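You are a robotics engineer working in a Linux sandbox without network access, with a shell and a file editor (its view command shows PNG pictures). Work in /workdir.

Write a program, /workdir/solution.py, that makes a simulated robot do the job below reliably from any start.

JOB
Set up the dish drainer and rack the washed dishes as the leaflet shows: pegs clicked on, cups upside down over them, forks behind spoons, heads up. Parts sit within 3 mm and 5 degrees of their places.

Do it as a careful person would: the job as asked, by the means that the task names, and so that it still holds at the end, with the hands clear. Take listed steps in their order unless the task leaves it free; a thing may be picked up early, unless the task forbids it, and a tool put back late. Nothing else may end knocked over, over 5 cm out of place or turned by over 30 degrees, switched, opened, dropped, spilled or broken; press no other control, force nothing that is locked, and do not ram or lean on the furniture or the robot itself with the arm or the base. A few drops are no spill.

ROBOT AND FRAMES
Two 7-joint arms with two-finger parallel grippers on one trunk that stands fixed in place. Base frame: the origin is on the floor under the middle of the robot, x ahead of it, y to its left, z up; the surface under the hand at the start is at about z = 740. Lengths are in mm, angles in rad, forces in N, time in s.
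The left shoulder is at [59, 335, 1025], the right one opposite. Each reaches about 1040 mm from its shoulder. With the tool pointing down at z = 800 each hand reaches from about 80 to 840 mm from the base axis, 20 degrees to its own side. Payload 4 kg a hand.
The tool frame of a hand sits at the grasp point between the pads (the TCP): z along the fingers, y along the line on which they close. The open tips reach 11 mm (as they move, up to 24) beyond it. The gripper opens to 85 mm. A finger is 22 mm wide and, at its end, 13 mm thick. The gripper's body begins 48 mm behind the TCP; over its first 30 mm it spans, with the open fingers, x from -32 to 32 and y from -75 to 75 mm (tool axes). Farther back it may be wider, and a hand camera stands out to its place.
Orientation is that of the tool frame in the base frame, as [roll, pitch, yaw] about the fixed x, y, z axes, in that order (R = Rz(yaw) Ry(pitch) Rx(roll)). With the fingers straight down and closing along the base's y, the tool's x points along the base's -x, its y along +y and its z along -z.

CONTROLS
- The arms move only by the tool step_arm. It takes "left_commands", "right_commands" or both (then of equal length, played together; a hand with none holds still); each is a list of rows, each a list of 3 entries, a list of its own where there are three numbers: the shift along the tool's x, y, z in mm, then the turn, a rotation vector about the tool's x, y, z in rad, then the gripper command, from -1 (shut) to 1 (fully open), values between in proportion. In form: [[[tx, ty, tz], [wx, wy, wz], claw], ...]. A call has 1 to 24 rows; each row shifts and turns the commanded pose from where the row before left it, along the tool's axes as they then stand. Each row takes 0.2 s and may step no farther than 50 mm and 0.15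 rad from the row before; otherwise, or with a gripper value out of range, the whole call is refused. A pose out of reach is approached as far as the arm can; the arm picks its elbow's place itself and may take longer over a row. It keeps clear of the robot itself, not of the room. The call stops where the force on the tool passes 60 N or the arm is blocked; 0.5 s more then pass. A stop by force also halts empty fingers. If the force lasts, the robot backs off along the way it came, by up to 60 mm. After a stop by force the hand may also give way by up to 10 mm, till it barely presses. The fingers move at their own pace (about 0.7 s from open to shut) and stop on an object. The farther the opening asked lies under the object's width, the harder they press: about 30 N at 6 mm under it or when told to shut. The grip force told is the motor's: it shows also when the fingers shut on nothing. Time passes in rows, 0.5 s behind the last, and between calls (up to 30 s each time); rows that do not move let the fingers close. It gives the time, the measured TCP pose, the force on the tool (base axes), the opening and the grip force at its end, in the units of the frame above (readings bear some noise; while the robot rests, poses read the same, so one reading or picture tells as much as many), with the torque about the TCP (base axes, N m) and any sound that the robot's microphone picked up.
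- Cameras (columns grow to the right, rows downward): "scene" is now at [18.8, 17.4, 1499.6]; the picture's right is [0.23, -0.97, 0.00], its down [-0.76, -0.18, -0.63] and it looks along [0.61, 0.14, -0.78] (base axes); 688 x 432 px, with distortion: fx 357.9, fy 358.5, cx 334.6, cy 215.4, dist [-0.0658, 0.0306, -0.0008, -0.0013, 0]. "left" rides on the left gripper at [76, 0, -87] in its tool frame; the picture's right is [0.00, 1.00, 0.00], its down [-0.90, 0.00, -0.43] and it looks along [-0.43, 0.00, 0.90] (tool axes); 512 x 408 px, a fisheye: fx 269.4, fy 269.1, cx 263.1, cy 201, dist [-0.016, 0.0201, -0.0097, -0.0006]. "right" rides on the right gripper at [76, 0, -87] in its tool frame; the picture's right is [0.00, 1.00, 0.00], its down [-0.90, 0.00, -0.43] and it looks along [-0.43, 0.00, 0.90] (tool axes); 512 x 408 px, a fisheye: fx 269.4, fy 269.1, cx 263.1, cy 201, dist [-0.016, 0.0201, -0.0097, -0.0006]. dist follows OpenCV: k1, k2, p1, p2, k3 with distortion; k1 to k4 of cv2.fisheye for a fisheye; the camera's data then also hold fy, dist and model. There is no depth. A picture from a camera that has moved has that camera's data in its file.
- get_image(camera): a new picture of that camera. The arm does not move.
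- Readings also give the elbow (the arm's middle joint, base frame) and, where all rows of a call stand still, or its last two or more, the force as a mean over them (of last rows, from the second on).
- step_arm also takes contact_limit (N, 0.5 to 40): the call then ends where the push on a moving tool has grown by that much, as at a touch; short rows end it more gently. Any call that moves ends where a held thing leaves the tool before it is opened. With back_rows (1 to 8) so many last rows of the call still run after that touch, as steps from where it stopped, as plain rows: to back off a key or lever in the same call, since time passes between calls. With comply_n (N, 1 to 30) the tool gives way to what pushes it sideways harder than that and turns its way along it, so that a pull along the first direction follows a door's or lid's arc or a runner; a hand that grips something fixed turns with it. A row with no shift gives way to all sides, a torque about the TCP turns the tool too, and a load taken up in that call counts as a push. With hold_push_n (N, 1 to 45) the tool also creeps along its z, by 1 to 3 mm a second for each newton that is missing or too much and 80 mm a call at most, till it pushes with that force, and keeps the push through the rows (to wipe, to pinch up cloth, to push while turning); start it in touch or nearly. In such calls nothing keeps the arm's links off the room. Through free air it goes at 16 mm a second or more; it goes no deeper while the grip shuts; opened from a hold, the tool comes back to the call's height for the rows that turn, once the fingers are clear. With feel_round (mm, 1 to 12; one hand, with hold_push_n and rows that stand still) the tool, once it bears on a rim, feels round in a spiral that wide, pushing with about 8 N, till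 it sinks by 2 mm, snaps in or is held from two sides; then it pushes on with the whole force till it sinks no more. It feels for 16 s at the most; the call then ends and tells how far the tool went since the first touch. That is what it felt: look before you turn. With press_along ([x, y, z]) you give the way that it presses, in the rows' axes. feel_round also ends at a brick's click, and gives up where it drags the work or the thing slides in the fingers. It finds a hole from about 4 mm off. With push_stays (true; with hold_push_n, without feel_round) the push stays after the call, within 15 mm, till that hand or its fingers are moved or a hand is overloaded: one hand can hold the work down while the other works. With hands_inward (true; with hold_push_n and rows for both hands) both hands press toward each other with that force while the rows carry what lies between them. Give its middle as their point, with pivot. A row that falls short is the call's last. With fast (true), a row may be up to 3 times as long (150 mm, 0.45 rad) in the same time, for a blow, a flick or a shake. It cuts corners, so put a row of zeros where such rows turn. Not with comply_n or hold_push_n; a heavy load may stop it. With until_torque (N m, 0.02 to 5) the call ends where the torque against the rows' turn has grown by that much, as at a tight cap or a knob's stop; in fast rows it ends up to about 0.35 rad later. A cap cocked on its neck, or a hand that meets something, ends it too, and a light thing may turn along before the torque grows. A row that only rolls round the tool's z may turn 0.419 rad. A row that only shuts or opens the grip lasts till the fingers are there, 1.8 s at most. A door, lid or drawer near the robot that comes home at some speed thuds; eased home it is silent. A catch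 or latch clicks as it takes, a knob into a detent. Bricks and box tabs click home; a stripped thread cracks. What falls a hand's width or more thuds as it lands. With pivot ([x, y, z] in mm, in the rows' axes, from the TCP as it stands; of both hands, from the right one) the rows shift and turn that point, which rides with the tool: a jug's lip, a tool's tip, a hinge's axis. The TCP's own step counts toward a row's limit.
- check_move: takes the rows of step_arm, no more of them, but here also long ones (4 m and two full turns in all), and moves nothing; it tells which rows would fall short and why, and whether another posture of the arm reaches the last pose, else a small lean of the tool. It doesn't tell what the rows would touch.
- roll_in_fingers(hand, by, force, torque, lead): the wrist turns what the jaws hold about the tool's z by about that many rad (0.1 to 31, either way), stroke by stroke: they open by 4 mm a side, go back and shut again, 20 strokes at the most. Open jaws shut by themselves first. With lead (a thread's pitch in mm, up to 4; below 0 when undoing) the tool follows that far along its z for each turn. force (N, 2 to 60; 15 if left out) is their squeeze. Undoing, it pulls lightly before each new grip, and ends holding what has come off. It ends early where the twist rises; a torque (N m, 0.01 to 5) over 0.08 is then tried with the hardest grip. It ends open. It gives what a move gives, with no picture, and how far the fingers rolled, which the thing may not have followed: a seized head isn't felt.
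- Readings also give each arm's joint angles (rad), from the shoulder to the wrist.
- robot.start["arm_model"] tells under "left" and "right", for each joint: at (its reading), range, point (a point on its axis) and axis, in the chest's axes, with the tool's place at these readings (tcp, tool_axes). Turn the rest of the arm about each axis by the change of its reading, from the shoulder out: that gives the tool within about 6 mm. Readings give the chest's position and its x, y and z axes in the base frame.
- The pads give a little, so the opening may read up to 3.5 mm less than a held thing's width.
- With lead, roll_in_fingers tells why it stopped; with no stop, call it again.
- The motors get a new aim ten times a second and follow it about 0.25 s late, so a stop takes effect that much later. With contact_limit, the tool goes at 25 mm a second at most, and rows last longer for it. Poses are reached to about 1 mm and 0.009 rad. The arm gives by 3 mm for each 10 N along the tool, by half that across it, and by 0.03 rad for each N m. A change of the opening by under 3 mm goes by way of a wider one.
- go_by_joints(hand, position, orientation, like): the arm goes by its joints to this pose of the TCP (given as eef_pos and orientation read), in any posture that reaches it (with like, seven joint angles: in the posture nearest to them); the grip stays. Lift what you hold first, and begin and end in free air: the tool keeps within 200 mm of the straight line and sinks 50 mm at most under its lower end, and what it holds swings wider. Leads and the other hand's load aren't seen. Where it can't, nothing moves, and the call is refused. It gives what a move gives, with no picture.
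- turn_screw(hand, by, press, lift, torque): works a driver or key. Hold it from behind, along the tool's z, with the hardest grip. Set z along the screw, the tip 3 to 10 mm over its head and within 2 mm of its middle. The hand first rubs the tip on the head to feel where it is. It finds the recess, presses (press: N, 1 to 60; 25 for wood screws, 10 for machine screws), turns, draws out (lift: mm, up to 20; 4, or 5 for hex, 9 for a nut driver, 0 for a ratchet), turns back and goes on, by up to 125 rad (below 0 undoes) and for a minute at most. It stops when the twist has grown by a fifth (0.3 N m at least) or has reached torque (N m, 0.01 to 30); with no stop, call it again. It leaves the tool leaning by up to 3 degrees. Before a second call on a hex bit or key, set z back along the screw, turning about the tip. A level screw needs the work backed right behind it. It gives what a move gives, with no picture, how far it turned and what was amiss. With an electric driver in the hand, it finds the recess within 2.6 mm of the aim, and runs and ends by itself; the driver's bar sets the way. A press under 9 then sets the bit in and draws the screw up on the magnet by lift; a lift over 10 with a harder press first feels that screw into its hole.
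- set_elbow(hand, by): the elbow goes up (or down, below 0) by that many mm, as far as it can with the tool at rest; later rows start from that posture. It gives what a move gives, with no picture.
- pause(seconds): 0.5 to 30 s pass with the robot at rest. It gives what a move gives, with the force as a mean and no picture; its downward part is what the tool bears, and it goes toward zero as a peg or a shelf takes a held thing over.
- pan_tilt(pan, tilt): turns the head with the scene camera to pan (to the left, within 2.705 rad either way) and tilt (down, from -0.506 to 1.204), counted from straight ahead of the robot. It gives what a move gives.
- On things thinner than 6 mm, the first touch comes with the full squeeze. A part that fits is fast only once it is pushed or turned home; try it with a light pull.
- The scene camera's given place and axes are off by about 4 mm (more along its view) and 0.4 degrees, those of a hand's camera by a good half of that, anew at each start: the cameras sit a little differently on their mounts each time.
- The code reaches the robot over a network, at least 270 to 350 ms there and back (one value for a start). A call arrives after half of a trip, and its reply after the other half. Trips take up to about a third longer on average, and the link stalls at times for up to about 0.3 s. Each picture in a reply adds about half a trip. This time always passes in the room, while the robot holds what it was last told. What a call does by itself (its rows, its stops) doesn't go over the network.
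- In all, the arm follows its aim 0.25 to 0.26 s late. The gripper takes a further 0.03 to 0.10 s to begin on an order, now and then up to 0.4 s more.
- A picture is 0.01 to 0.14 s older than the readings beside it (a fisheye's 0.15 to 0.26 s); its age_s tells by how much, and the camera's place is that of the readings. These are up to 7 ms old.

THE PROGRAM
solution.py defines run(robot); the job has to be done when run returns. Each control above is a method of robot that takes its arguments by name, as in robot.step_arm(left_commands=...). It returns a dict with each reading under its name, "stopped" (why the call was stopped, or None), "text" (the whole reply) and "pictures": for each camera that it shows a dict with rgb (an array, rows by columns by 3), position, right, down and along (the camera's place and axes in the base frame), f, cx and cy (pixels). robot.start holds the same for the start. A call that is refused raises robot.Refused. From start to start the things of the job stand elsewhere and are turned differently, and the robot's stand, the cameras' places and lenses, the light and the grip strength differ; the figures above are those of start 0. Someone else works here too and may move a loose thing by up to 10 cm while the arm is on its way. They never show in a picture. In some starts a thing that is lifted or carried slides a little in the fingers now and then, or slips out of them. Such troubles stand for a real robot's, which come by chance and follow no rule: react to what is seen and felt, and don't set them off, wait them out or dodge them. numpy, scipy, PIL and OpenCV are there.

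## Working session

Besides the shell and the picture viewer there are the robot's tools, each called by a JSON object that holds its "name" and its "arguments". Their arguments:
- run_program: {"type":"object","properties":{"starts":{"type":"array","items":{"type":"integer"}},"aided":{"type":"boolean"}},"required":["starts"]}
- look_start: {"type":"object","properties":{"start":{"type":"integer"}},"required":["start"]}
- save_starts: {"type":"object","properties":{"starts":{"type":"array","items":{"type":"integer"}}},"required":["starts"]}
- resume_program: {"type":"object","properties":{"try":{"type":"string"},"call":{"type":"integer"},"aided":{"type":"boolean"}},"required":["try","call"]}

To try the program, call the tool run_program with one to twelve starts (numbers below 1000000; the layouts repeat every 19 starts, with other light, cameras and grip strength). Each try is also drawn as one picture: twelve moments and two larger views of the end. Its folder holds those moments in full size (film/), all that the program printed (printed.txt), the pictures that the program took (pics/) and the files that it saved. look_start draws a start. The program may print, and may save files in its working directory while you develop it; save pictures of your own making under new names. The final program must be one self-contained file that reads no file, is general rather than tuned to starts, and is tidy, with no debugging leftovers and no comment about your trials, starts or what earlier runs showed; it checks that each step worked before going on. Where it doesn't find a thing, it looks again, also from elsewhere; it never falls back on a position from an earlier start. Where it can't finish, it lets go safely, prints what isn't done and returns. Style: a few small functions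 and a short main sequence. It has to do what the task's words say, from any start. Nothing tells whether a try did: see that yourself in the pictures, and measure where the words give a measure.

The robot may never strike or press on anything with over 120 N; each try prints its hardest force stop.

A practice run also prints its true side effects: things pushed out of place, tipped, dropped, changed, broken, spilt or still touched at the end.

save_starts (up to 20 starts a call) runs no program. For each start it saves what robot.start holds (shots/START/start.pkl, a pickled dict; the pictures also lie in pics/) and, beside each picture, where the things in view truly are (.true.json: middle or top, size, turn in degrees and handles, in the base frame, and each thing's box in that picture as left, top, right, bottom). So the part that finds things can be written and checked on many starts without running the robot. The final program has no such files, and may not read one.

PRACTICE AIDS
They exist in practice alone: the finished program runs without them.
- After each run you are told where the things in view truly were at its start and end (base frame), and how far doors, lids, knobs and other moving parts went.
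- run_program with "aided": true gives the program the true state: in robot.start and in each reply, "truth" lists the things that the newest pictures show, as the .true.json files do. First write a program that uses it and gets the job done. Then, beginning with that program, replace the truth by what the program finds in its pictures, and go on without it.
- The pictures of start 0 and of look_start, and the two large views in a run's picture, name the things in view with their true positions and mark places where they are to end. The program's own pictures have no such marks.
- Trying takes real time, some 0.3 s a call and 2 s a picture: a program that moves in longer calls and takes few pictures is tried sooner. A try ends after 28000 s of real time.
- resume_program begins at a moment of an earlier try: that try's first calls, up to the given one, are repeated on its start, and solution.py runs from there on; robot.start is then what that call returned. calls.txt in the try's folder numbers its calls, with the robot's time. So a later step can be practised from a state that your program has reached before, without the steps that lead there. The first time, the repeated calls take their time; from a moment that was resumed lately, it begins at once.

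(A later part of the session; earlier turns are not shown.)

```bash
cd /workdir && for s in 39 40 44; do echo == $s; grep -E "TRUTH|RELEASE|!!|closed|seat" runs/037_start$s/log.txt | cut -c1-230; done
```

```text
== 39
[49 177s]   closed 58.3 of 58 slide [-0.2  0.  -0.1  0.  -0.  -0. ] F [ 0.1 -0.8  0.1]
[60 197s]   seat True calls 3 to [ 0.2  0.1 -0. ] 0.3deg F [-0.4 -0.1 -0.5]
[76 232s]   closed 12.2 of 11.4 slide [-0.6  0.   0.3 -0.  -0.2  0. ] F [-0.9 -0.5  0.2]
[90 263s]   seat True calls 3 to [ 0.2  0.5 -5.8] 0.4deg F [ 0.1 -0.2  1.3]
[96 272s]    RELEASE B (12.2, [0.1, -0.2, 1.3]) (6, 12.2, 23.6) (9.1, 12.2, 12.1) (12.2, 12.2, 0.0) (15.3, 15.2, 0.1)
[98 274s]    TRUTH after B fork true-est [ 0.  -0.6 -0. ] cell [-8.4 -1.4] tilt 5 est 6.2 z [752.0, 907.0] F [-0.3  0.2 -0.3] 18.5
[102 282s]   closed 12.0 of 11.4 slide [-0.2  0.   0.5 -0.   0.3  0. ] F [ 0.4 -0.1  0.1]
[104 284s]    TRUTH held fork true-est [0.  0.6 0.9] cell [-0.3  0.5] tilt 2 est 0.1 z [760.0, 915.0] F [-1.2  0.8  0.1] 12.0
[108 290s]   seat True calls 4 to [ 0.4 -0.2 -1. ] 0.4deg F [ 0.3 -0.1  1.1]
[110 293s]    RELEASE C (12.0, [0.3, -0.1, 1.1]) [0.2, -0.4, -0.4]
[112 295s]    TRUTH after C fork true-est [-0.8  0.  -0.4] cell [-4.4 -0.5] tilt 0 est 2.7 z [752.0, 907.0] F [-0.3 -0.4 -0.2] 18.9
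[117 304s]   closed 11.8 of 11.4 slide [-0.2  0.   0.9 -0.  -0.2  0. ] F [-0.1 -0.1  0. ]
[119 306s]    TRUTH held fork true-est [-1.4  0.6  0.2] cell [-0.3  0.5] tilt 3 est 0.2 z [759.0, 915.0] F [ 0.  -0.3 -0.7] 11.8
[123 312s]   seat True calls 4 to [ 0.1  0.4 -0.8] 0.5deg F [-0.1 -1.3  1.3]
[125 319s]    RELEASE D (11.8, [-0.1, -1.3, 1.3]) (14.6, 0.1)
[127 321s]    TRUTH after D fork true-est [-0.9  0.4  0.1] cell [8.6 0.4] tilt 10 est 7.1 z [752.0, 906.0] F [-0.5  0.2 -0.9] 18.2
[131 329s]   closed 12.2 of 11.4 slide [ 0.1  0.  -0.  -0.  -0.1  0. ] F [ 1.   0.  -0.4]
[133 331s]    TRUTH held fork true-est [-4.5  0.4  7.2] cell [-1.4 -0.4] tilt 3 est 3.3 z [760.0, 915.0] F [-0.4  0.4 -0.1] 12.2
[137 338s]   seat True calls 4 to [-0.1 -0.5 -6.6] 0.5deg F [0.3 0.6 2. ]
[143 346s]    RELEASE E (12.2, [0.3, 0.6, 2.0]) [-0.1, 0.2, -0.1] (6, 12.2, 23.4) (9.1, 12.2, 12.7) (12.2, 12.2, 1.1) (15.3, 14.7, 0.1)
[145 348s]    TRUTH after E fork true-est [-0.6  0.4 -0.4] cell [-4.3 -0.4] tilt 0 est 2.8 z [752.0, 907.0] F [0.  0.7 0.6] 18.9
[149 356s]   closed 12.1 of 11.4 slide [-0.2  0.   0.5 -0.   0.2  0. ] F [ 0.4 -0.7 -0.4]
[151 357s]    TRUTH held fork true-est [-0.8 -0.   0.1] cell [-1.3 -0.4] tilt 3 est 0.2 z [759.0, 915.0] F [ 0.8  0.1 -0.5] 12.1
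[155 364s]   seat True calls 4 to [ 0.4 -0.7 -0.2] 0.3deg F [-0.2 -0.2  1.3]
[160 372s]    RELEASE B (12.1, [-0.2, -0.2, 1.3]) (6, 12.1, 23.4) (9.1, 12.1, 12.4) (12.2, 12.1, 0.0) (15.3, 15.4, 0.1)
[162 374s]    TRUTH after B fork true-est [ 0.4  0.4 -0. ] cell [ 8.8 -0.5] tilt 10 est 6.3 z [752.0, 906.0] F [0.6 0.1 0.7] 17.9
[166 382s]   closed 11.9 of 11.4 slide [ 0.   0.   0.1 -0.  -0.2  0. ] F [ 0.2  0.6 -0.1]
[168 384s]    TRUTH held fork true-est [-3.  -0.7  2. ] cell [-0.2 -0.4] tilt 3 est 0.3 z [759.0, 915.0] F [-0.2 -0.2  0.7] 11.9
[171 390s]   seat True calls 3 to [ 0.2  0.1 -2.5] 0.3deg F [-0.1 -0.5  1.2]
[173 392s]    RELEASE C (11.9, [-0.1, -0.5, 1.2]) [1.2, -0.2, 0.3]
[175 394s]    TRUTH after C fork true-est [0.1 1.1 0. ] cell [8.9 1.6] tilt 10 est 6.5 z [752.0, 906.0] F [-0.1  0.6 -0.1] 18.6
[179 403s]   closed 11.9 of 11.4 slide [ 0.2  0.   0.  -0.   0.   0. ] F [ 0.  -0.1  0.4]
[181 404s]    TRUTH held fork true-est [-0.3 -0.2 -0.3] cell [-0.1 -0.3] tilt 3 est 0.1 z [760.0, 916.0] F [-0.3  0.1 -0.4] 11.9
[183 409s]   seat True calls 2 to [ 0.1  0.6 -0.2] 0.6deg F [-0.6  0.2  0.3]
[185 416s]    RELEASE D (11.9, [-0.6, 0.2, 0.3]) (14.4, 0.1)
[187 418s]    TRUTH after D fork true-est [0.1 0.8 0. ] cell [8.9 0.6] tilt 10 est 6.6 z [752.0, 906.0] F [-0.5 -0.2 -0.7] 18.4
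[199 451s]   closed 12.1 of 11.4 slide [ 0.1  0.   0.2 -0.  -0.2  0. ] F [-0.1 -0.2 -0.1]
[214 484s]   seat True calls 4 to [ 0.   1.1 -5.5] 0.4deg F [-0.9  0.8  1.9]
[221 495s]    RELEASE E (12.1, [-0.9, 0.8, 1.9]) [-0.4, 0.8, -0.5] (6, 12.1, 23.1) (9.1, 12.1, 12.0) (12.2, 12.8, 0.1) (15.3, 14.9, 0.0)
[223 497s]    TRUTH after E fork true-est [-1.3  0.5  0.8] cell [-8.5  1.2] tilt 3 est 5.4 z [752.0, 907.0] F [ 1.  -0.7  0.1] 18.2
[229 529s]   closed 11.8 of 11.4 slide [ 0.4  0.   0.1 -0.   0.5  0. ] F [0.3 0.1 0.7]
[231 530s]    TRUTH held fork true-est [-4.3  0.7  7. ] cell [-1.5  0.1] tilt 2 est 2.7 z [760.0, 915.0] F [-0.1 -0.3 -0.7] 11.8
[234 536s]   seat True calls 3 to [-0.3 -0.4 -6.2] 0.4deg F [-0.5  0.1  0.8]
[239 544s]    RELEASE B (11.8, [-0.5, 0.1, 0.8]) (6, 11.8, 23.2) (9.1, 11.8, 13.0) (12.2, 12.8, 0.0) (15.3, 15.7, 0.2)
[241 546s]    TRUTH after B fork true-est [-0.6  0.8  0. ] cell [ 8.5 -0. ] tilt 9 est 6.7 z [752.0, 906.0] F [0.4 0.2 0.5] 19.0
[249 582s]   closed 11.8 of 11.4 slide [ 0.1  0.  -0.3 -0.  -0.1  0. ] F [0.8 0.4 0.1]
[251 584s]    TRUTH held fork true-est [-2.9  0.2  2.8] cell [ 1.5 -0.9] tilt 3 est 0.5 z [761.0, 917.0] F [-0.9  0.1 -1.2] 11.8
[254 589s]   seat True calls 3 to [-0.1 -0.4 -2.9] 0.4deg F [ 0.7 -0.1  0.7]
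[256 592s]    RELEASE C (11.8, [0.7, -0.1, 0.7]) [1.6, 0.7, -0.9]
[258 594s]    TRUTH after C fork true-est [-0.6 -0.  -0.4] cell [-4.5 -0.8] tilt 0 est 3.0 z [752.0, 907.0] F [-0.5  0.6  0.1] 18.7
[263 603s]   closed 12.2 of 11.4 slide [-0.3  0.   0.2 -0.   0.1  0. ] F [-0.3  1.  -0.1]
[265 605s]    TRUTH held fork true-est [-1.9  0.4  1.8] cell [0.5 0.1] tilt 3 est 1.0 z [760.0, 915.0] F [0.1 0.  0.7] 12.2
[269 612s]   seat True calls 4 to [ 0.9  0.9 -1.8] 0.1deg F [-0.4 -0.2  0.5]
[271 618s]    RELEASE D (12.2, [-0.4, -0.2, 0.5]) (13.8, 0.1)
[273 620s]    TRUTH after D fork true-est [-0.5  0.1  0. ] cell [8.5 0. ] tilt 10 est 6.7 z [752.0, 906.0] F [-1.  -0.3 -0.3] 18.4
[277 628s]   closed 11.9 of 11.4 slide [-0.5  0.  -0.6 -0.  -0.   0. ] F [-0.6  0.4 -0.3]
[279 630s]    TRUTH held fork true-est [-5.4  0.5  4.7] cell [-0.5  0.1] tilt 3 est 1.3 z [760.0, 915.0] F [-0.5 -0.4 -0.5] 11.9
[283 636s]   seat True calls 4 to [-0.4  0.2 -5.8] 0.6deg F [ 0.  -0.9  0.6]
[289 645s]    RELEASE E (11.9, [0.0, -0.9, 0.6]) [0.4, -0.8, 0.7] (6, 11.9, 23.1) (9.1, 11.9, 12.3) (12.2, 12.4, 0.0) (15.3, 15.2, 0.0)
[291 647s]    TRUTH after E fork true-est [-0.4  0.2 -0.4] cell [-3.5  0.2] tilt 0 est 2.3 z [752.0, 907.0] F [-0.3  0.2  1. ] 18.6
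[295 655s]   closed 12.2 of 11.4 slide [-0.9  0.   0.2 -0.  -0.1  0. ] F [-0.7 -0.6  0.6]
[297 657s]    TRUTH held fork true-est [-4.4  0.7  5.7] cell [-0.5  0.2] tilt 3 est 2.6 z [760.0, 915.0] F [-0.2  0.3  0.5] 12.2
[299 661s]   seat True calls 2 to [ 0.8 -0.1 -6.2] 0.5deg F [1.  0.5 0.4]
[304 669s]    RELEASE B (12.2, [1.0, 0.5, 0.4]) (6, 12.2, 23.7) (9.1, 12.2, 13.0) (12.2, 12.6, 0.0) (15.3, 15.2, 0.1)
[306 671s]    TRUTH after B fork true-est [-0.1  0.2 -0. ] cell [8.5 0.1] tilt 10 est 6.4 z [752.0, 906.0] F [-0.1  0.1 -0.1] 18.4
[310 679s]   closed 11.9 of 11.4 slide [ 0.7  0.  -0.1 -0.  -0.3  0. ] F [ 0.1  0.2 -0.2]
[312 680s]    TRUTH held fork true-est [-4.4 -0.2  5.4] cell [-0.5 -0.8] tilt 3 est 2.6 z [759.0, 914.0] F [ 0.1 -0.2  0.1] 11.9
[314 685s]   seat True calls 2 to [ 1.2  0.2 -5.2] 0.6deg F [-0.3  0.2  0.8]
[316 688s]    RELEASE C (11.9, [-0.3, 0.2, 0.8]) [0.0, -0.1, 0.2]
[318 689s]    TRUTH after C fork true-est [-0.2  0.8 -0.4] cell [-3.4  0.2] tilt 0 est 2.4 z [752.0, 907.0] F [-0.7 -0.8 -0.1] 18.7
== 40
[53 191s]   closed 58.0 of 58 slide [-0.4  0.   0.7 -0.  -0.1 -0. ] F [ 0.2  0.1 -0.6]
[63 212s]   seat True calls 2 to [0.4 0.5 0.1] 0.1deg F [-0.2 -1.1  0.1]
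[81 255s]   closed 12.1 of 11.4 slide [-0.5  0.   0.2 -0.  -0.   0. ] F [1.  0.3 0.3]
[96 290s]   seat True calls 4 to [-0.   0.8 -0. ] 0.4deg F [0.  0.2 0.9]
[102 300s]    RELEASE B (12.1, [0.0, 0.2, 0.9]) (6, 12.1, 27.1) (9.1, 12.1, 8.5) (12.2, 12.1, 0.4) (15.3, 14.8, 0.0)
[104 302s]    TRUTH after B fork true-est [-1.8  0.4  0. ] cell [-10.7   1.2] tilt 6 est 6.6 z [752.0, 907.0] F [ 0.   0.3 -0.8] 18.7
[108 310s]   closed 12.0 of 11.4 slide [ 0.4  0.   0.3 -0.   0.   0. ] F [0.1 1.  1. ]
[110 312s]    TRUTH held fork true-est [-1.5  0.6 -3.6] cell [-2.6 -0.1] tilt 1 est 4.7 z [760.0, 915.0] F [0.4 0.5 0.2] 12.0
[114 319s]   seat True calls 4 to [-0.3  0.3  3.3] 0.4deg F [ 0.8 -0.8  2. ]
[116 322s]    RELEASE C (12.0, [0.8, -0.8, 2.0]) [2.2, 0.3, 0.6]
[118 324s]    TRUTH after C fork true-est [-2.4  0.3  0. ] cell [6.6 1. ] tilt 10 est 6.7 z [752.0, 906.0] F [ 0.3 -0.9  0.1] 19.1
[123 334s]   closed 12.2 of 11.4 slide [0.2 0.  0.2 0.  0.  0. ] F [ 0.3  0.1 -0.5]
[125 335s]    TRUTH held fork true-est [-2.3  0.3 -0.5] cell [-2.4  0.1] tilt 4 est 0.3 z [760.0, 915.0] F [ 0.1 -0.1  0. ] 12.2
[127 339s]   seat True calls 2 to [ 0.3  0.  -0.2] 0.5deg F [0.4 0.  0.9]
[129 347s]    RELEASE D (12.2, [0.4, 0.0, 0.9]) (13.3, 0.1)
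[131 348s]    TRUTH after D fork true-est [-2.5 -0.2  0. ] cell [ 6.7 -0.1] tilt 10 est 6.8 z [752.0, 906.0] F [ 0.8  0.  -0.2] 18.8
[136 359s]   closed 12.4 of 11.4 slide [ 0.1  0.   0.1 -0.   0.   0. ] F [0.8 0.  0.2]
[138 360s]    TRUTH held fork true-est [-1.8  0.2 -0.5] cell [-2.4  0. ] tilt 3 est 0.3 z [759.0, 915.0] F [-0.1  0.4 -0.3] 12.4
[140 364s]   seat True calls 2 to [0.6 0.4 0.4] 0.3deg F [0.1 0.  0.9]
[146 372s]    RELEASE E (12.4, [0.1, 0.0, 0.9]) [0.6, 0.4, 1.0] (6, 12.4, 26.9) (9.1, 12.4, 9.1) (12.2, 12.4, 0.0) (15.3, 15.0, 0.0)
[148 374s]    TRUTH after E fork true-est [-2.5 -0.3  0. ] cell [ 6.6 -0.1] tilt 10 est 6.7 z [752.0, 906.0] F [-0.2 -0.6 -0.3] 18.0
[152 383s]   closed 12.0 of 11.4 slide [-0.1  0.   0.1 -0.   0.1  0. ] F [ 0.1  0.1 -0.4]
[154 384s]    TRUTH held fork true-est [-2.1 -0.3 -1. ] cell [-2.4  0. ] tilt 3 est 0.2 z [760.0, 915.0] F [ 1.2  1.4 -0.5] 12.0
[158 391s]   seat True calls 4 to [0.1 0.  0.2] 0.3deg F [0.2 0.2 1.3]
[163 398s]    RELEASE B (12.0, [0.2, 0.2, 1.3]) (6, 12.0, 26.9) (9.1, 12.0, 8.8) (12.2, 12.0, 0.1) (15.3, 14.8, 0.1)
[165 400s]    TRUTH after B fork true-est [-2.4 -0.3  0. ] cell [ 6.6 -0.1] tilt 10 est 6.7 z [752.0, 906.0] F [0.1 0.5 0.5] 19.0
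[169 408s]   closed 12.0 of 11.4 slide [ 0.2  0.   0.6 -0.   0.   0. ] F [-0.1 -0.6  0.2]
[171 410s]    TRUTH held fork true-est [-0.9  0.5 -3.2] cell [-2.6  1. ] tilt 3 est 2.9 z [759.0, 914.0] F [ 0.1  0.5 -0.1] 12.0
[174 415s]   seat True calls 3 to [0.2 0.3 3.9] 0.2deg F [0.9 0.2 0.9]
[176 418s]    RELEASE C (12.0, [0.9, 0.2, 0.9]) [2.4, 0.2, -1.3]
[178 420s]    TRUTH after C fork true-est [-2.1 -0.6 -0. ] cell [ 6.6 -0.1] tilt 10 est 6.4 z [752.0, 906.0] F [ 0.6 -0.1 -0.2] 19.4
[182 427s]   closed 11.7 of 11.4 slide [ 0.2  0.  -0.  -0.   0.1  0. ] F [0.8 0.4 0.5]
[184 429s]    TRUTH held fork true-est [-3.  -0.   1.5] cell [-2.5 -0. ] tilt 3 est 0.7 z [757.0, 913.0] F [ 0.3  0.6 -0.2] 11.7
[188 436s]   seat True calls 4 to [ 0.1 -0.5 -1.2] 0.4deg F [ 0.  -0.5  1. ]
[190 443s]    RELEASE D (11.7, [0.0, -0.5, 1.0]) (14.5, 0.1)
[192 445s]    TRUTH after D fork true-est [-2.9 -0.5  0.9] cell [-10.5  -0.8] tilt 3 est 5.6 z [752.0, 907.0] F [-0.1 -0.1  0.3] 18.2
[203 475s]   closed 12.0 of 11.4 slide [-0.6 -0.   0.7  0.  -0.   0. ] F [-0.6 -0.3 -1. ]
[217 506s]   seat True calls 3 to [0.6 0.2 0.5] 0.2deg F [ 0.1 -0.3  0.6]
[224 517s]    RELEASE E (12.0, [0.1, -0.3, 0.6]) [-0.1, -0.4, 0.2] (6, 12.0, 26.8) (9.1, 12.0, 9.6) (12.2, 12.3, 0.1) (15.3, 15.6, 0.1)
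[226 519s]    TRUTH after E fork true-est [-2.   0.3 -0.5] cell [-2.   0.1] tilt 0 est 0.1 z [752.0, 907.0] F [ 0.  -0.2 -0.5] 18.3
[230 528s]   closed 12.0 of 11.4 slide [-0.6 -0.   0.2 -0.   0.  -0. ] F [-0.1  0.9 -0.2]
[232 529s]    TRUTH held fork true-est [-2.9  0.1  0.6] cell [-2.   0.1] tilt 0 est 2.4 z [760.0, 915.0] F [-0.8  0.2 -0.9] 12.0
[236 536s]   seat True calls 4 to [ 0.8  0.5 -0.8] 0.2deg F [-0.7  0.2  0.5]
[241 543s]    RELEASE B (12.0, [-0.7, 0.2, 0.5]) (6, 12.0, 26.9) (9.1, 12.0, 9.3) (12.2, 12.0, 0.1) (15.3, 15.2, 0.1)
[243 545s]    TRUTH after B fork true-est [-2.4  0.3  0.9] cell [-10.1   0.3] tilt 3 est 5.7 z [752.0, 907.0] F [-0.4 -0.2 -0.2] 17.9
[247 554s]   closed 12.2 of 11.4 slide [-0.6 -0.   0.4 -0.  -0.  -0. ] F [-0.2  0.9 -1. ]
[249 555s]    TRUTH held fork true-est [-1.9  0.3  0.9] cell [-2.   0.1] tilt 3 est 0.1 z [760.0, 916.0] F [ 0.3  0.6 -0.2] 12.2
[253 562s]   seat True calls 4 to [ 0.3  0.3 -1. ] 0.3deg F [-0.3 -1.4  0.3]
[255 565s]    RELEASE C (12.2, [-0.3, -1.4, 0.3]) [-1.0, -0.1, -0.5]
[257 567s]    TRUTH after C fork true-est [-1.8 -0.4  0. ] cell [ 7.  -0.1] tilt 10 est 6.5 z [752.0, 906.0] F [-0.7 -0.6 -0.2] 19.0
[262 576s]   closed 11.9 of 11.4 slide [-0.2 -0.   0.2 -0.   0.1  0. ] F [ 0.6 -0.2 -0.2]
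[264 578s]    TRUTH held fork true-est [-2.   0.3 -0.1] cell [-2.  0.] tilt 3 est 0.0 z [759.0, 914.0] F [ 0.8 -0.2  0.3] 11.9
[266 582s]   seat True calls 2 to [0.4 0.5 0.4] 0.1deg F [-0.2 -0.8  0.5]
[268 589s]    RELEASE D (11.9, [-0.2, -0.8, 0.5]) (13.5, 0.1)
[270 591s]    TRUTH after D fork true-est [-2.  -0.2  0. ] cell [ 7.  -0.1] tilt 10 est 6.6 z [752.0, 906.0] F [-0.4  0.8  0.2] 18.4
[274 600s]   closed 11.8 of 11.4 slide [-0.2 -0.  -0.7  0.   0.4 -0. ] F [ 0.4 -0.6 -0.4]
[276 601s]    TRUTH held fork true-est [-1.9 -0.1  0.3] cell [-2.1  0. ] tilt 3 est 0.2 z [760.0, 915.0] F [-0.3 -0.6  0.2] 11.8
[278 605s]   seat True calls 2 to [0.1 0.9 0.1] 0.7deg F [0.7 0.5 0.2]
[284 614s]    RELEASE E (11.8, [0.7, 0.5, 0.2]) [-0.2, 0.1, -0.8] (6, 11.8, 26.9) (9.1, 11.8, 9.1) (12.2, 11.8, 0.0) (15.3, 14.6, 0.0)
[286 616s]    TRUTH after E fork true-est [-2.1 -0.3  0. ] cell [ 7.  -0.1] tilt 10 est 6.7 z [752.0, 906.0] F [-0.1  0.3  0. ] 18.8
[290 624s]   closed 12.2 of 11.4 slide [-0.8 -0.  -0.1  0.   0.1 -0. ] F [-0.2 -0.5  1. ]
[292 626s]    TRUTH held fork true-est [-2.  -0.2 -0.4] cell [-2.1  0. ] tilt 3 est 0.1 z [760.0, 915.0] F [-0.1  0.4 -0.3] 12.2
[294 630s]   seat True calls 2 to [-0.1 -0.1 -0.3] 0.4deg F [0.2 0.  2.1]
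[299 637s]    RELEASE B (12.2, [0.2, 0.0, 2.1]) (6, 12.2, 26.9) (9.1, 12.2, 9.1) (12.2, 12.2, 0.0) (15.3, 15.2, 0.0)
[301 639s]    TRUTH after B fork true-est [-2.  -0.1  0. ] cell [ 7.  -0.1] tilt 10 est 6.6 z [752.0, 906.0] F [ 0.4 -0.6 -0.1] 18.3
[305 648s]   closed 11.8 of 11.4 slide [ 0.  -0.   0.8  0.  -0.1 -0. ] F [ 0.4 -0.7 -0.2]
[307 650s]    TRUTH held fork true-est [-2.3 -0.1 -0.1] cell [-2.1  0. ] tilt 4 est 0.4 z [760.0, 915.0] F [-0.2  0.4 -0.1] 11.8
[311 656s]   seat True calls 4 to [-0.1  0.8  0.2] 0.1deg F [ 0.1 -0.1  0.4]
[313 659s]    RELEASE C (11.8, [0.1, -0.1, 0.4]) [0.1, -0.5, -0.4]
[315 661s]    TRUTH after C fork true-est [-1.9  0.2  0. ] cell [6.9 0.9] tilt 10 est 6.5 z [752.0, 906.0] F [-0.4 -0.5 -0.4] 19.0
== 44
[46 166s]   closed 58.1 of 58 slide [-0.8 -0.  -0.1 -0.  -0.  -0. ] F [ 1.1 -0.6  0.3]
[59 201s]   seat True calls 2 to [ 0.5  0.7 -0. ] 0.2deg F [ 0.   0.4 -0.6]
[74 235s]   closed 11.8 of 11.4 slide [ 0.5 -0.   0.2  0.  -0.1 -0. ] F [0.6 1.  0.7]
[89 267s]   seat True calls 4 to [ 0.1  0.3 -1.6] 0.2deg F [0.4 0.8 0.5]
[95 275s]    RELEASE B (11.8, [0.4, 0.8, 0.5]) (6, 11.8, 16.0) (9.1, 11.8, 8.7) (12.2, 11.8, 0.1) (15.3, 15.4, 0.0)
[97 277s]    TRUTH after B fork true-est [ 0.7 -0.2  0. ] cell [-8.1 -0.3] tilt 5 est 6.6 z [752.0, 907.0] F [0.  0.1 0.2] 18.5
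[102 287s]   closed 12.0 of 11.4 slide [-0.5 -0.   0.1 -0.   0.2  0. ] F [ 0.2  1.  -0.7]
[104 288s]    TRUTH held fork true-est [0.2 0.8 0.8] cell [-0.1  0.3] tilt 2 est 0.4 z [760.0, 915.0] F [ 0.6  0.8 -0.8] 12.0
[106 292s]   seat True calls 2 to [ 0.9  0.5 -0.6] 0.5deg F [ 0.2 -0.1  0.6]
[108 296s]    RELEASE C (12.0, [0.2, -0.1, 0.6]) [0.3, -0.4, 0.8]
[110 297s]    TRUTH after C fork true-est [ 0.3 -0.1 -0. ] cell [ 8.9 -0.2] tilt 10 est 6.4 z [752.0, 906.0] F [-0.2 -0.8  0.2] 18.9
[114 306s]   closed 11.7 of 11.4 slide [-0.1 -0.  -0.1 -0.   0.  -0. ] F [-0.1 -0.3  0.4]
[116 307s]    TRUTH held fork true-est [ 0.4 -0.3  0.1] cell [ 0.8 -0.8] tilt 3 est 0.1 z [759.0, 914.0] F [ 0.6 -0.2  0.2] 11.7
[120 314s]   seat True calls 4 to [0.2 0.  0.4] 0.4deg F [-0.2  0.   0.9]
[122 321s]    RELEASE D (11.7, [-0.2, 0.0, 0.9]) (14.4, 0.1)
[124 323s]    TRUTH after D fork true-est [ 0.4  0.7 -0. ] cell [8.9 0.8] tilt 10 est 6.3 z [752.0, 906.0] F [-0.5  0.7  0. ] 18.5
[128 331s]   closed 12.1 of 11.4 slide [-0.7 -0.   0.4  0.  -0.1 -0. ] F [-0.6 -0.2 -0.3]
[130 332s]    TRUTH held fork true-est [-2.3 -0.   1.3] cell [-0.   1.3] tilt 4 est 0.3 z [760.0, 916.0] F [ 0.5  0.9 -0.1] 12.1
[134 339s]   seat True calls 4 to [ 0.3  0.9 -1.7] 0.3deg F [-0.5 -0.5 -0.4]
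[140 347s]    RELEASE E (12.1, [-0.5, -0.5, -0.4]) [0.1, -0.2, -0.3] (6, 12.1, 16.3) (9.1, 12.1, 8.2) (12.2, 11.4, 0.0) (15.3, 14.8, 0.0)
[142 349s]    TRUTH after E fork true-est [-0.1 -0.1 -0.1] cell [ 7.9 -0.2] tilt 10 est 6.0 z [752.0, 906.0] F [0.4 0.  0.4] 18.8
[146 357s]   closed 12.0 of 11.4 slide [-0.2 -0.   0.5  0.   0.1 -0. ] F [0.1 0.3 0.7]
[148 359s]    TRUTH held fork true-est [-0.3  0.1  0.8] cell [-0.   0.2] tilt 3 est 0.5 z [760.0, 915.0] F [-0.1  0.1 -0.3] 12.0
[152 365s]   seat True calls 4 to [ 0.5 -0.7 -0.4] 0.2deg F [0.4 0.1 0.3]
[157 372s]    RELEASE B (12.0, [0.4, 0.1, 0.3]) (6, 12.0, 16.3) (9.1, 12.0, 8.9) (12.2, 11.5, 0.0) (15.3, 15.6, 0.0)
[159 374s]    TRUTH after B fork true-est [ 0.3 -0.8 -0.1] cell [ 8.5 -1.4] tilt 10 est 6.1 z [752.0, 906.0] F [ 0.6 -0.2  0.4] 18.8
[165 385s]   closed 12.1 of 11.4 slide [ 0.8 -0.  -0.1  0.  -0.2 -0. ] F [ 0.6 -0.8 -0.1]
[167 387s]    TRUTH held fork true-est [0.5 0.1 0.6] cell [0.6 0.9] tilt 4 est 0.3 z [760.0, 915.0] F [0.1 0.  0.2] 12.1
[171 394s]   seat True calls 4 to [0.6 0.4 0. ] 0.3deg F [ 0.3 -0.1  0.3]
[173 396s]    RELEASE C (12.1, [0.3, -0.1, 0.3]) [0.1, 0.8, 0.6]
[175 398s]    TRUTH after C fork true-est [ 0.2  0.5 -0. ] cell [8.6 0.6] tilt 10 est 6.2 z [752.0, 906.0] F [-1.   0.   0.1] 18.7
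[179 407s]   closed 11.8 of 11.4 slide [-0.4 -0.  -0.2 -0.   0.  -0. ] F [0.1 0.3 0.7]
[181 408s]    TRUTH held fork true-est [-0.5  0.5 -0.5] cell [-0.4  1. ] tilt 3 est 0.1 z [759.0, 915.0] F [ 0.5 -1.1 -0.5] 11.8
[185 415s]   seat True calls 4 to [0.3 0.3 0.4] 0.4deg F [-0.2 -0.3 -0.7]
[187 422s]    RELEASE D (11.8, [-0.2, -0.3, -0.7]) (13.6, 0.0)
[189 424s]    TRUTH after D fork true-est [ 0.   0.8 -0. ] cell [8.6 1.6] tilt 10 est 6.4 z [752.0, 906.0] F [0.1 0.2 0. ] 18.3
[200 456s]   closed 12.0 of 11.4 slide [ 0.3 -0.   0.  -0.  -0.1  0. ] F [ 0.  -0.3  0.2]
[215 490s]   seat True calls 4 to [ 0.4  0.1 -1.5] 0.6deg F [-0.7  0.8  1.1]
[222 501s]    RELEASE E (12.0, [-0.7, 0.8, 1.1]) [1.2, -0.3, -0.5] (6, 12.0, 15.7) (9.1, 12.0, 8.5) (12.2, 12.3, 0.0) (15.3, 15.5, 0.1)
[224 503s]    TRUTH after E fork true-est [-0.9 -0.5 -0.5] cell [-1.  -0.6] tilt 0 est 0.1 z [752.0, 907.0] F [ 0.2 -0.3  0.4] 18.4
[228 511s]   closed 12.1 of 11.4 slide [ 0.1 -0.  -0.2  0.  -0.4 -0. ] F [-0.9  0.1 -0.6]
[230 512s]    TRUTH held fork true-est [-1.4 -0.1  3.2] cell [-1.  -0.6] tilt 1 est 0.2 z [760.0, 915.0] F [0.1 0.1 0. ] 12.1
[233 518s]   seat True calls 3 to [-0.2  1.  -3.4] 0.6deg F [-0.2  0.5  0.4]
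[238 526s]    RELEASE B (12.1, [-0.2, 0.5, 0.4]) (6, 12.1, 16.1) (9.1, 12.1, 9.1) (12.2, 12.4, 0.1) (15.3, 15.6, 0.1)
[240 528s]    TRUTH after B fork true-est [ 0.5 -0.1 -0. ] cell [-8.  -0.3] tilt 5 est 6.2 z [752.0, 907.0] F [0.  0.7 0.1] 18.3
[244 536s]   closed 12.2 of 11.4 slide [-0.4 -0.  -0.3  0.  -0.  -0. ] F [ 0.7 -1.   0.6]
[246 537s]    TRUTH held fork true-est [-0.1 -0.1  1.3] cell [-0.9  0.4] tilt 2 est 0.4 z [761.0, 916.0] F [-0.2  0.2 -0.9] 12.2
[250 544s]   seat True calls 4 to [ 0.6  0.6 -1.3] 0.2deg F [-0.6 -0.9  0.3]
[252 547s]    RELEASE C (12.2, [-0.6, -0.9, 0.3]) [0.5, -0.7, -0.1]
[254 549s]    TRUTH after C fork true-est [ 0.4  0.4 -0.4] cell [-2.9  0.6] tilt 0 est 2.4 z [752.0, 907.0] F [0.  0.  0.1] 19.0
[259 558s]   closed 12.4 of 11.4 slide [-0.1 -0.  -0.5 -0.   0.1 -0. ] F [-0.2  0.   0.5]
[261 560s]    TRUTH held fork true-est [-0.4  0.8  0.1] cell [-0.9  0.5] tilt 2 est 0.1 z [760.0, 916.0] F [-0.6 -0.2 -1.3] 12.4
[265 567s]   seat True calls 4 to [-0.5  0.4 -0.1] 0.1deg F [ 0.5 -0.3  1.1]
[267 574s]    RELEASE D (12.4, [0.5, -0.3, 1.1]) (13.5, 0.0)
[269 576s]    TRUTH after D fork true-est [-0.5 -0.2 -0. ] cell [8.2 0.1] tilt 10 est 6.4 z [752.0, 906.0] F [ 0.8  0.  -0.5] 18.6
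[273 584s]   closed 11.9 of 11.4 slide [-0.  -0.  -0.8 -0.  -0.   0. ] F [ 0.3  0.7 -0.2]
[275 586s]    TRUTH held fork true-est [-0.3 -0.4 -0.7] cell [-0.8  0.5] tilt 3 est 0.5 z [759.0, 914.0] F [-0.8  0.1  0.2] 11.9
[279 593s]   seat True calls 4 to [1.  0.  0.2] 0.3deg F [0.5 0.1 0.2]
[285 602s]    RELEASE E (11.9, [0.5, 0.1, 0.2]) [-0.2, 0.3, 0.3] (6, 11.9, 15.9) (9.1, 11.9, 8.0) (12.2, 12.1, 0.1) (15.3, 15.8, 0.1)
[287 604s]    TRUTH after E fork true-est [-0.7  0.1  0. ] cell [8.2 0.1] tilt 10 est 6.6 z [752.0, 906.0] F [ 0.3 -0.4  1.5] 18.6
[291 613s]   closed 11.8 of 11.4 slide [-0.1 -0.   0.3  0.  -0.4  0. ] F [-0.9  0.7  0.1]
[293 614s]    TRUTH held fork true-est [-1.2  0.1 -0.5] cell [0.3 0.5] tilt 2 est 1.6 z [760.0, 915.0] F [0.4 0.2 0. ] 11.8
[296 620s]   seat True calls 3 to [0.9 0.2 0.8] 0.1deg F [0.  0.2 0.3]
[301 627s]    RELEASE B (11.8, [0.0, 0.2, 0.3]) (6, 11.8, 16.3) (9.1, 11.8, 8.5) (12.2, 11.8, 0.0) (15.3, 15.4, 0.2)
[303 629s]    TRUTH after B fork true-est [-1.  -0.1  0.1] cell [8.2 0.2] tilt 10 est 6.9 z [752.0, 906.0] F [-0.7  1.5  0.3] 18.0
[307 638s]   closed 11.9 of 11.4 slide [-0.4 -0.   0.1 -0.   0.  -0. ] F [ 1.1 -0.1 -0.7]
[309 640s]    TRUTH held fork true-est [-0.5  0.3 -0.3] cell [-0.7  1.6] tilt 3 est 0.4 z [759.0, 915.0] F [ 0.4 -0.4 -0.5] 11.9
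[313 646s]   seat True calls 4 to [ 0.9  0.8 -0. ] 0.6deg F [ 0.2 -0.4  0.6]
[315 649s]    RELEASE C (11.9, [0.2, -0.4, 0.6]) [-0.1, 0.1, -0.4]
[317 651s]    TRUTH after C fork true-est [-0.6  0.2  0. ] cell [8.3 1.2] tilt 10 est 6.7 z [752.0, 906.0] F [-0.4  0.3 -1.5] 18.8
```

```bash
cd /workdir && cut -c1-200 runs/037_start45/log.txt | head -150
```

```text
[31 106s] calib 98 0.18 [9.7 0.3 0.2] [(0.1), (0.0)] [ 2.6 -6.8  8.4 -0.  -0.1 -0.1] tray [490.9  30.3] -1.53
[32 106s]   head [ 0.1  0.   0.  -0.  -0.   0.1] match 0.92 view 1.00 now [490.9  30.3] -1.53 3s
[32 106s]   review
[34 128s]   review plate:5.1 plate:- plate:- plate:-
[36 134s]   review plate:0.4 plate:3.5 plate:1.0 plate:3.2 plate:-
[38 138s]   review plate:1.5 plate:2.1 plate:- cup:- cup:- cutle:- spoon:3.7 spoon:- fork:3.1! peg:2.0 peg:1.3 peg:1.4 peg:0.5 plate:1.8
[41 150s]   review cup:1.5 cup:3.3 cup:3.3 cup:2.2 cutle:1.0 fork:- spoon:- spoon:1.2 spoon:- spoon:- fork:1.8 peg:2.2 peg:- peg:- peg:1.5 plate:-
[43 157s]   review cup:0.3 cup:0.9 cup:- cup:0.1 cutle:- fork:2.2 spoon:3.9 spoon:1.2 spoon:2.3 spoon:- fork:1.9 peg:- peg:- peg:- peg:1.0
[43 157s] survey 22 62s
[43 157s] checkpoint real 162s mem 260
[43 157s] PLAN cutlery holder@[ 627. -215.  779.] right grasp 2 cost 0.3  None 2s
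[47 173s]   review cutle:GONE cup:- cup:- cup:-
[47 173s] !! Trying again: things have changed round the cutlery holder. fit ((0.92), (1.0))
[47 173s] CLEAR [(None, 85.1, ([ 199.5,  560.5, 1080.1])), (None, 80.2, ([ 626.8, -215.1,  852.3]))]
[53 189s]   head [ 0.1  0.1  0.  -0.  -0.   0.1] match 0.93 view 1.00 now [490.9  30.3] -1.53 1s
[53 189s]   review plate:- plate:- plate:- plate:- cup:- cup:- cup:- cup:- fork:- spoon:- spoon:- spoon:- spoon:2.9 fork:- peg:- peg:- peg:- peg:- plate:-
[55 201s]   review cup:- cup:1.3 cup:1.5
[57 209s]   review cup:0.8 cup:0.6 cup:-
[59 215s]   review cup:0.4 cup:0.4 cup:1.0
[59 215s] FALLEN cutlery holder near [ 627. -215.  770.] -> ('cutlery holder@[ 690. -209.  779.]', 'up', [0.0, 0.0, 1.0]) 14s
[61 232s]   review cup:- cup:2.8 fork:1.2! spoon:1.6 spoon:1.6 fork:6.5! peg:1.3 peg:1.3
[63 241s]   review cup:1.0 cup:1.0 spoon:1.6! spoon:1.7 spoon:1.4 spoon:6.1! peg:0.9 peg:1.4
[65 247s]   review cup:0.3 cup:0.4 fork:- spoon:0.8 spoon:0.6 fork:0.9 peg:0.4 peg:-
[65 247s]   multi fork:ok spoon:ok spoon:ok fork:ok
[65 247s] FALLEN fork near [ 330. -245.  770.] -> ('fork@[ 328. -246.  758.]', 'up', [-1.0, 0.0, 0.0]) 17s
[65 247s] survey 23 90s
[65 247s] PLAN cutlery holder@[ 690. -209.  779.] right grasp 2 cost 0.2  None 1s
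[69 274s]   review cutle:0.4 cup:-
[71 276s]   review cutle:0.0 cup:-
[76 285s]   closed 58.0 of 58 slide [-0.4  0.   0.8  0.  -0.2 -0. ] F [ 1.  -0.3  2.5]
[78 287s]   load [-0.5  0.  -0.3  0.   0.4  0. ] match 0.78 view 0.75 open 58.0
[82 294s]   load [ 0.  0. -0.  0.  0. -0.] match 0.76 view 0.75 open 58.0
[82 294s]   host [ 0.  0.  0. -0.  0. -0.] match 0.86 view 0.31 now [490.9  30.3] -1.54 1s
[86 303s]   seat True calls 2 to [-0.  -0.5  0.3] 0.4deg F [-0.1 -1.3  1. ]
[87 303s]   head [-0.   0.1  0.   0.  -0.   0.1] match 0.95 view 0.82 now [490.9  30.3] -1.54 1s
[90 307s]   host [-0.1 -0.   0.  -0.   0.  -0. ] match 0.83 view 0.38 now [490.9  30.3] -1.54 1s
[90 307s]   place [ 0.2 -0.5  0.  -0.   0.  -0. ] match 0.89 view 0.97 dr [0.  0.1 0.3]
[90 307s] checkpoint real 339s mem 449
[90 307s] PLAN fork@[ 328. -246.  758.] right grasp 2 cost 8.1  None 1s
[95 319s]   review fork:0.5 spoon:0.8 spoon:0.6 peg:0.6 fork:1.1 peg:0.3 cup:- fork:1.0
[97 324s]   review fork:0.3 spoon:- spoon:1.1 peg:0.2 fork:1.3 peg:- cup:- fork:0.7 cup:-
[103 336s]   closed 12.0 of 11.4 slide [-0.6  0.   0.  -0.   0.4  0. ] F [ 0.5 -0.1 -0.3]
[105 337s]   load [-0.   0.   0.   0.   0.   0.1] match 0.79 view 0.70 open 12.0
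[109 348s]   load [-0.  0.  0. -0.  0.  0.] match 0.75 view 0.71 open 12.0
[109 348s]   host [ 0.  0.  0.  0. -0. -0.] match 0.86 view 0.52 now [490.9  30.3] -1.54 1s
[118 371s]   seat True calls 4 to [0.7 0.1 0.3] 0.3deg F [-0.5 -1.  -0.2]
[119 371s]   head [ 0.   0.1  0.   0.  -0.   0. ] match 0.52 view 0.48 now [490.9  30.3] -1.54 1s
[124 379s]    RELEASE B (12.0, [-0.5, -1.0, -0.2]) (6, 12.0, 26.6) (9.1, 12.0, 9.9) (12.2, 13.0, 0.1) (15.3, 15.9, 0.1)
[126 381s]   host [-0.1  0.1 -0.   0.  -0.  -0. ] match 0.84 view 0.37 now [490.8  30.3] -1.56 1s
[126 381s]   place [-0.   0.   0.  -0.1 -0.   0. ] match 0.65 view 0.49 dr [0.7 0.  0.2]
[126 381s]    TRUTH after B fork true-est [-0.3 -0.5 -0.5] cell [-0.3 -0.4] tilt 0 est 0.1 z [752.0, 907.0] F [ 0.   0.2 -0.1] 18.8
[133 410s] !! Trying again: the right hand fell short. fit ((0.65), (0.49))
[133 410s] CLEAR [(None, 85.1, ([ 199.6,  560.2, 1080. ])), (None, 18.8, ([507.2, -23.7, 944.3]))]
[144 429s]   head [ 0.1  0.5 -0.  -0.  -0.   0.2] match 0.77 view 1.00 now [490.8  30.3] -1.56 1s
[144 429s]   review plate:- plate:- plate:- plate:- cup:- cup:- cup:- cup:- fork:- spoon:- spoon:- spoon:- fork:- peg:- peg:- peg:GONE peg:- plate:-
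[146 438s]   review peg:- peg:1.5 plate:1.2
[148 446s]   review peg:2.1 peg:1.6 plate:0.8
[150 451s]   review peg:1.1 peg:0.7 plate:0.6
[150 451s] FALLEN peg near [335.   7. 770.] -> ('peg@[345. -25. 748.]', 'up', [-1.0, 0.0, -0.09]) 8s
[153 474s]   review cup:2.3
[155 482s]   review cup:1.2
[157 488s]   review cup:0.7
[157 488s] FALLEN fork near [551. -23. 770.] -> None 18s
[160 520s]   review plate:1.1
[162 529s]   review plate:1.0
[164 534s]   review plate:0.6
[164 534s] FALLEN fork near [667. 619. 770.] -> None 20s
[167 561s]   head [ 0.5  1.1  0.  -0.  -0.   0.1] match 0.75 view 1.00 now [490.8  30.3] -1.56 1s
[167 561s]   review plate:- plate:- plate:- plate:- cup:- cup:- cup:- cup:- fork:- spoon:- spoon:- spoon:- fork:- peg:- peg:- peg:- plate:- peg:-
[169 572s]   review plate:0.4 plate:-
[171 579s]   review plate:0.6 plate:0.5
[173 584s]   review plate:0.6 plate:0.7
[173 584s] FALLEN fork near [420. 622. 770.] -> None 15s
[176 608s]   head [-0.9 -0.8 -0.  -0.  -0.   0.1] match 0.76 view 1.00 now [490.8  30.3] -1.56 1s
[176 608s]   review plate:- plate:- plate:- plate:- cup:- cup:- cup:- cup:- fork:- spoon:- spoon:- spoon:- fork:- peg:- peg:- peg:- plate:- peg:-
[178 621s]   review
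[181 634s]   review
[183 642s]   review
[183 642s] FALLEN fork near [781. 623. 770.] -> None 14s
[186 665s]   head [ 0.9  0.   0.  -0.  -0.   0.1] match 0.76 view 0.97 now [490.8  30.3] -1.56 1s
[186 665s]   review plate:- plate:- plate:- plate:- cup:- cup:- cup:- cup:- fork:- spoon:- spoon:- spoon:- fork:- peg:- peg:- peg:- plate:- peg:-
[188 673s]   review plate:0.3 plate:0.4
[190 680s]   review plate:0.6 plate:0.4
[192 685s]   review plate:0.3 plate:0.2
[192 685s] FALLEN fork near [398. 619. 770.] -> None 10s
[195 704s]   head [-0.9  0.6 -0.  -0.  -0.   0.1] match 0.73 view 1.00 now [490.8  30.3] -1.56 1s
[195 704s]   review plate:- plate:- plate:- plate:- cup:- cup:- cup:- cup:- fork:- spoon:- spoon:- spoon:- fork:- peg:- peg:- peg:- plate:- peg:-
[197 715s]   review plate:0.2
[199 722s]   review plate:0.6
[201 727s]   review plate:0.2
[201 727s] FALLEN fork near [382. 618. 770.] -> None 10s
[201 727s] survey 22 310s
[201 727s] PLAN fork@[ 338. -413.  758.] right grasp 2 cost 8.2  None 1s
[205 753s]   review fork:0.7 fork:2.4 spoon:0.9 spoon:0.9 spoon:0.9 cup:-
[207 758s]   review fork:1.0 spoon:- fork:- spoon:1.2 spoon:0.7 cup:-
[211 766s]   closed 11.9 of 11.4 slide [-0.2  0.   0.5 -0.   0.4  0. ] F [-0.4 -0.7  0.3]
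[213 768s]   load [-0.   0.   0.   0.   0.   0.1] match 0.81 view 0.71 open 11.9
[217 781s]   load [-0.   0.   0.  -0.   0.1  0. ] match 0.76 view 0.71 open 11.9
[217 781s]   host [ 0.  0.  0.  0. -0. -0.] match 0.41 view 0.55 now [490.8  30.3] -1.56 1s
[219 784s]   head [ 0.2  0.3  0.  -0.  -0.   0.1] match 0.94 view 0.38 now [490.8  30.3] -1.56 1s
[223 798s]    STOP right at [530.7 -38.9 929.4] rel [ 37.5  -1.8 -12.6  -0.    0.5  -0.1] F [0.5 0.1 0.9] open 11.9
[224 798s]   head [ 0.1  0.3  0.   0.  -0.   0.1] match 0.83 view 0.29 now [490.8  30.3] -1.56 1s
[227 809s] !! FAILED _Cap()
[227 809s] CLEAR [(None, 85.1, ([ 199.9,  559.6, 1079.9])), ('fork', 11.9, ([474.8, -37.6, 954.7]))]
[234 822s]   load [-0.  0. -0. -0. -0. -0.] match 0.91 view 0.71 open 11.9
[236 825s]   load [-0.  0. -0. -0. -0. -0.] match 0.91 view 0.71 open 11.9
[239 831s]    RELEASE C (11.9, [-0.5, -0.3, 1.3]) [0.4, 0.3, -0.2]
[243 843s] checkpoint real 867s mem 449
[243 843s] CLEAR [(None, 85.1, ([ 199.9,  559.9, 1080.1])), (None, 85.3, ([ 200.1, -559.9, 1080.3]))]
[247 848s] FINISHED
```

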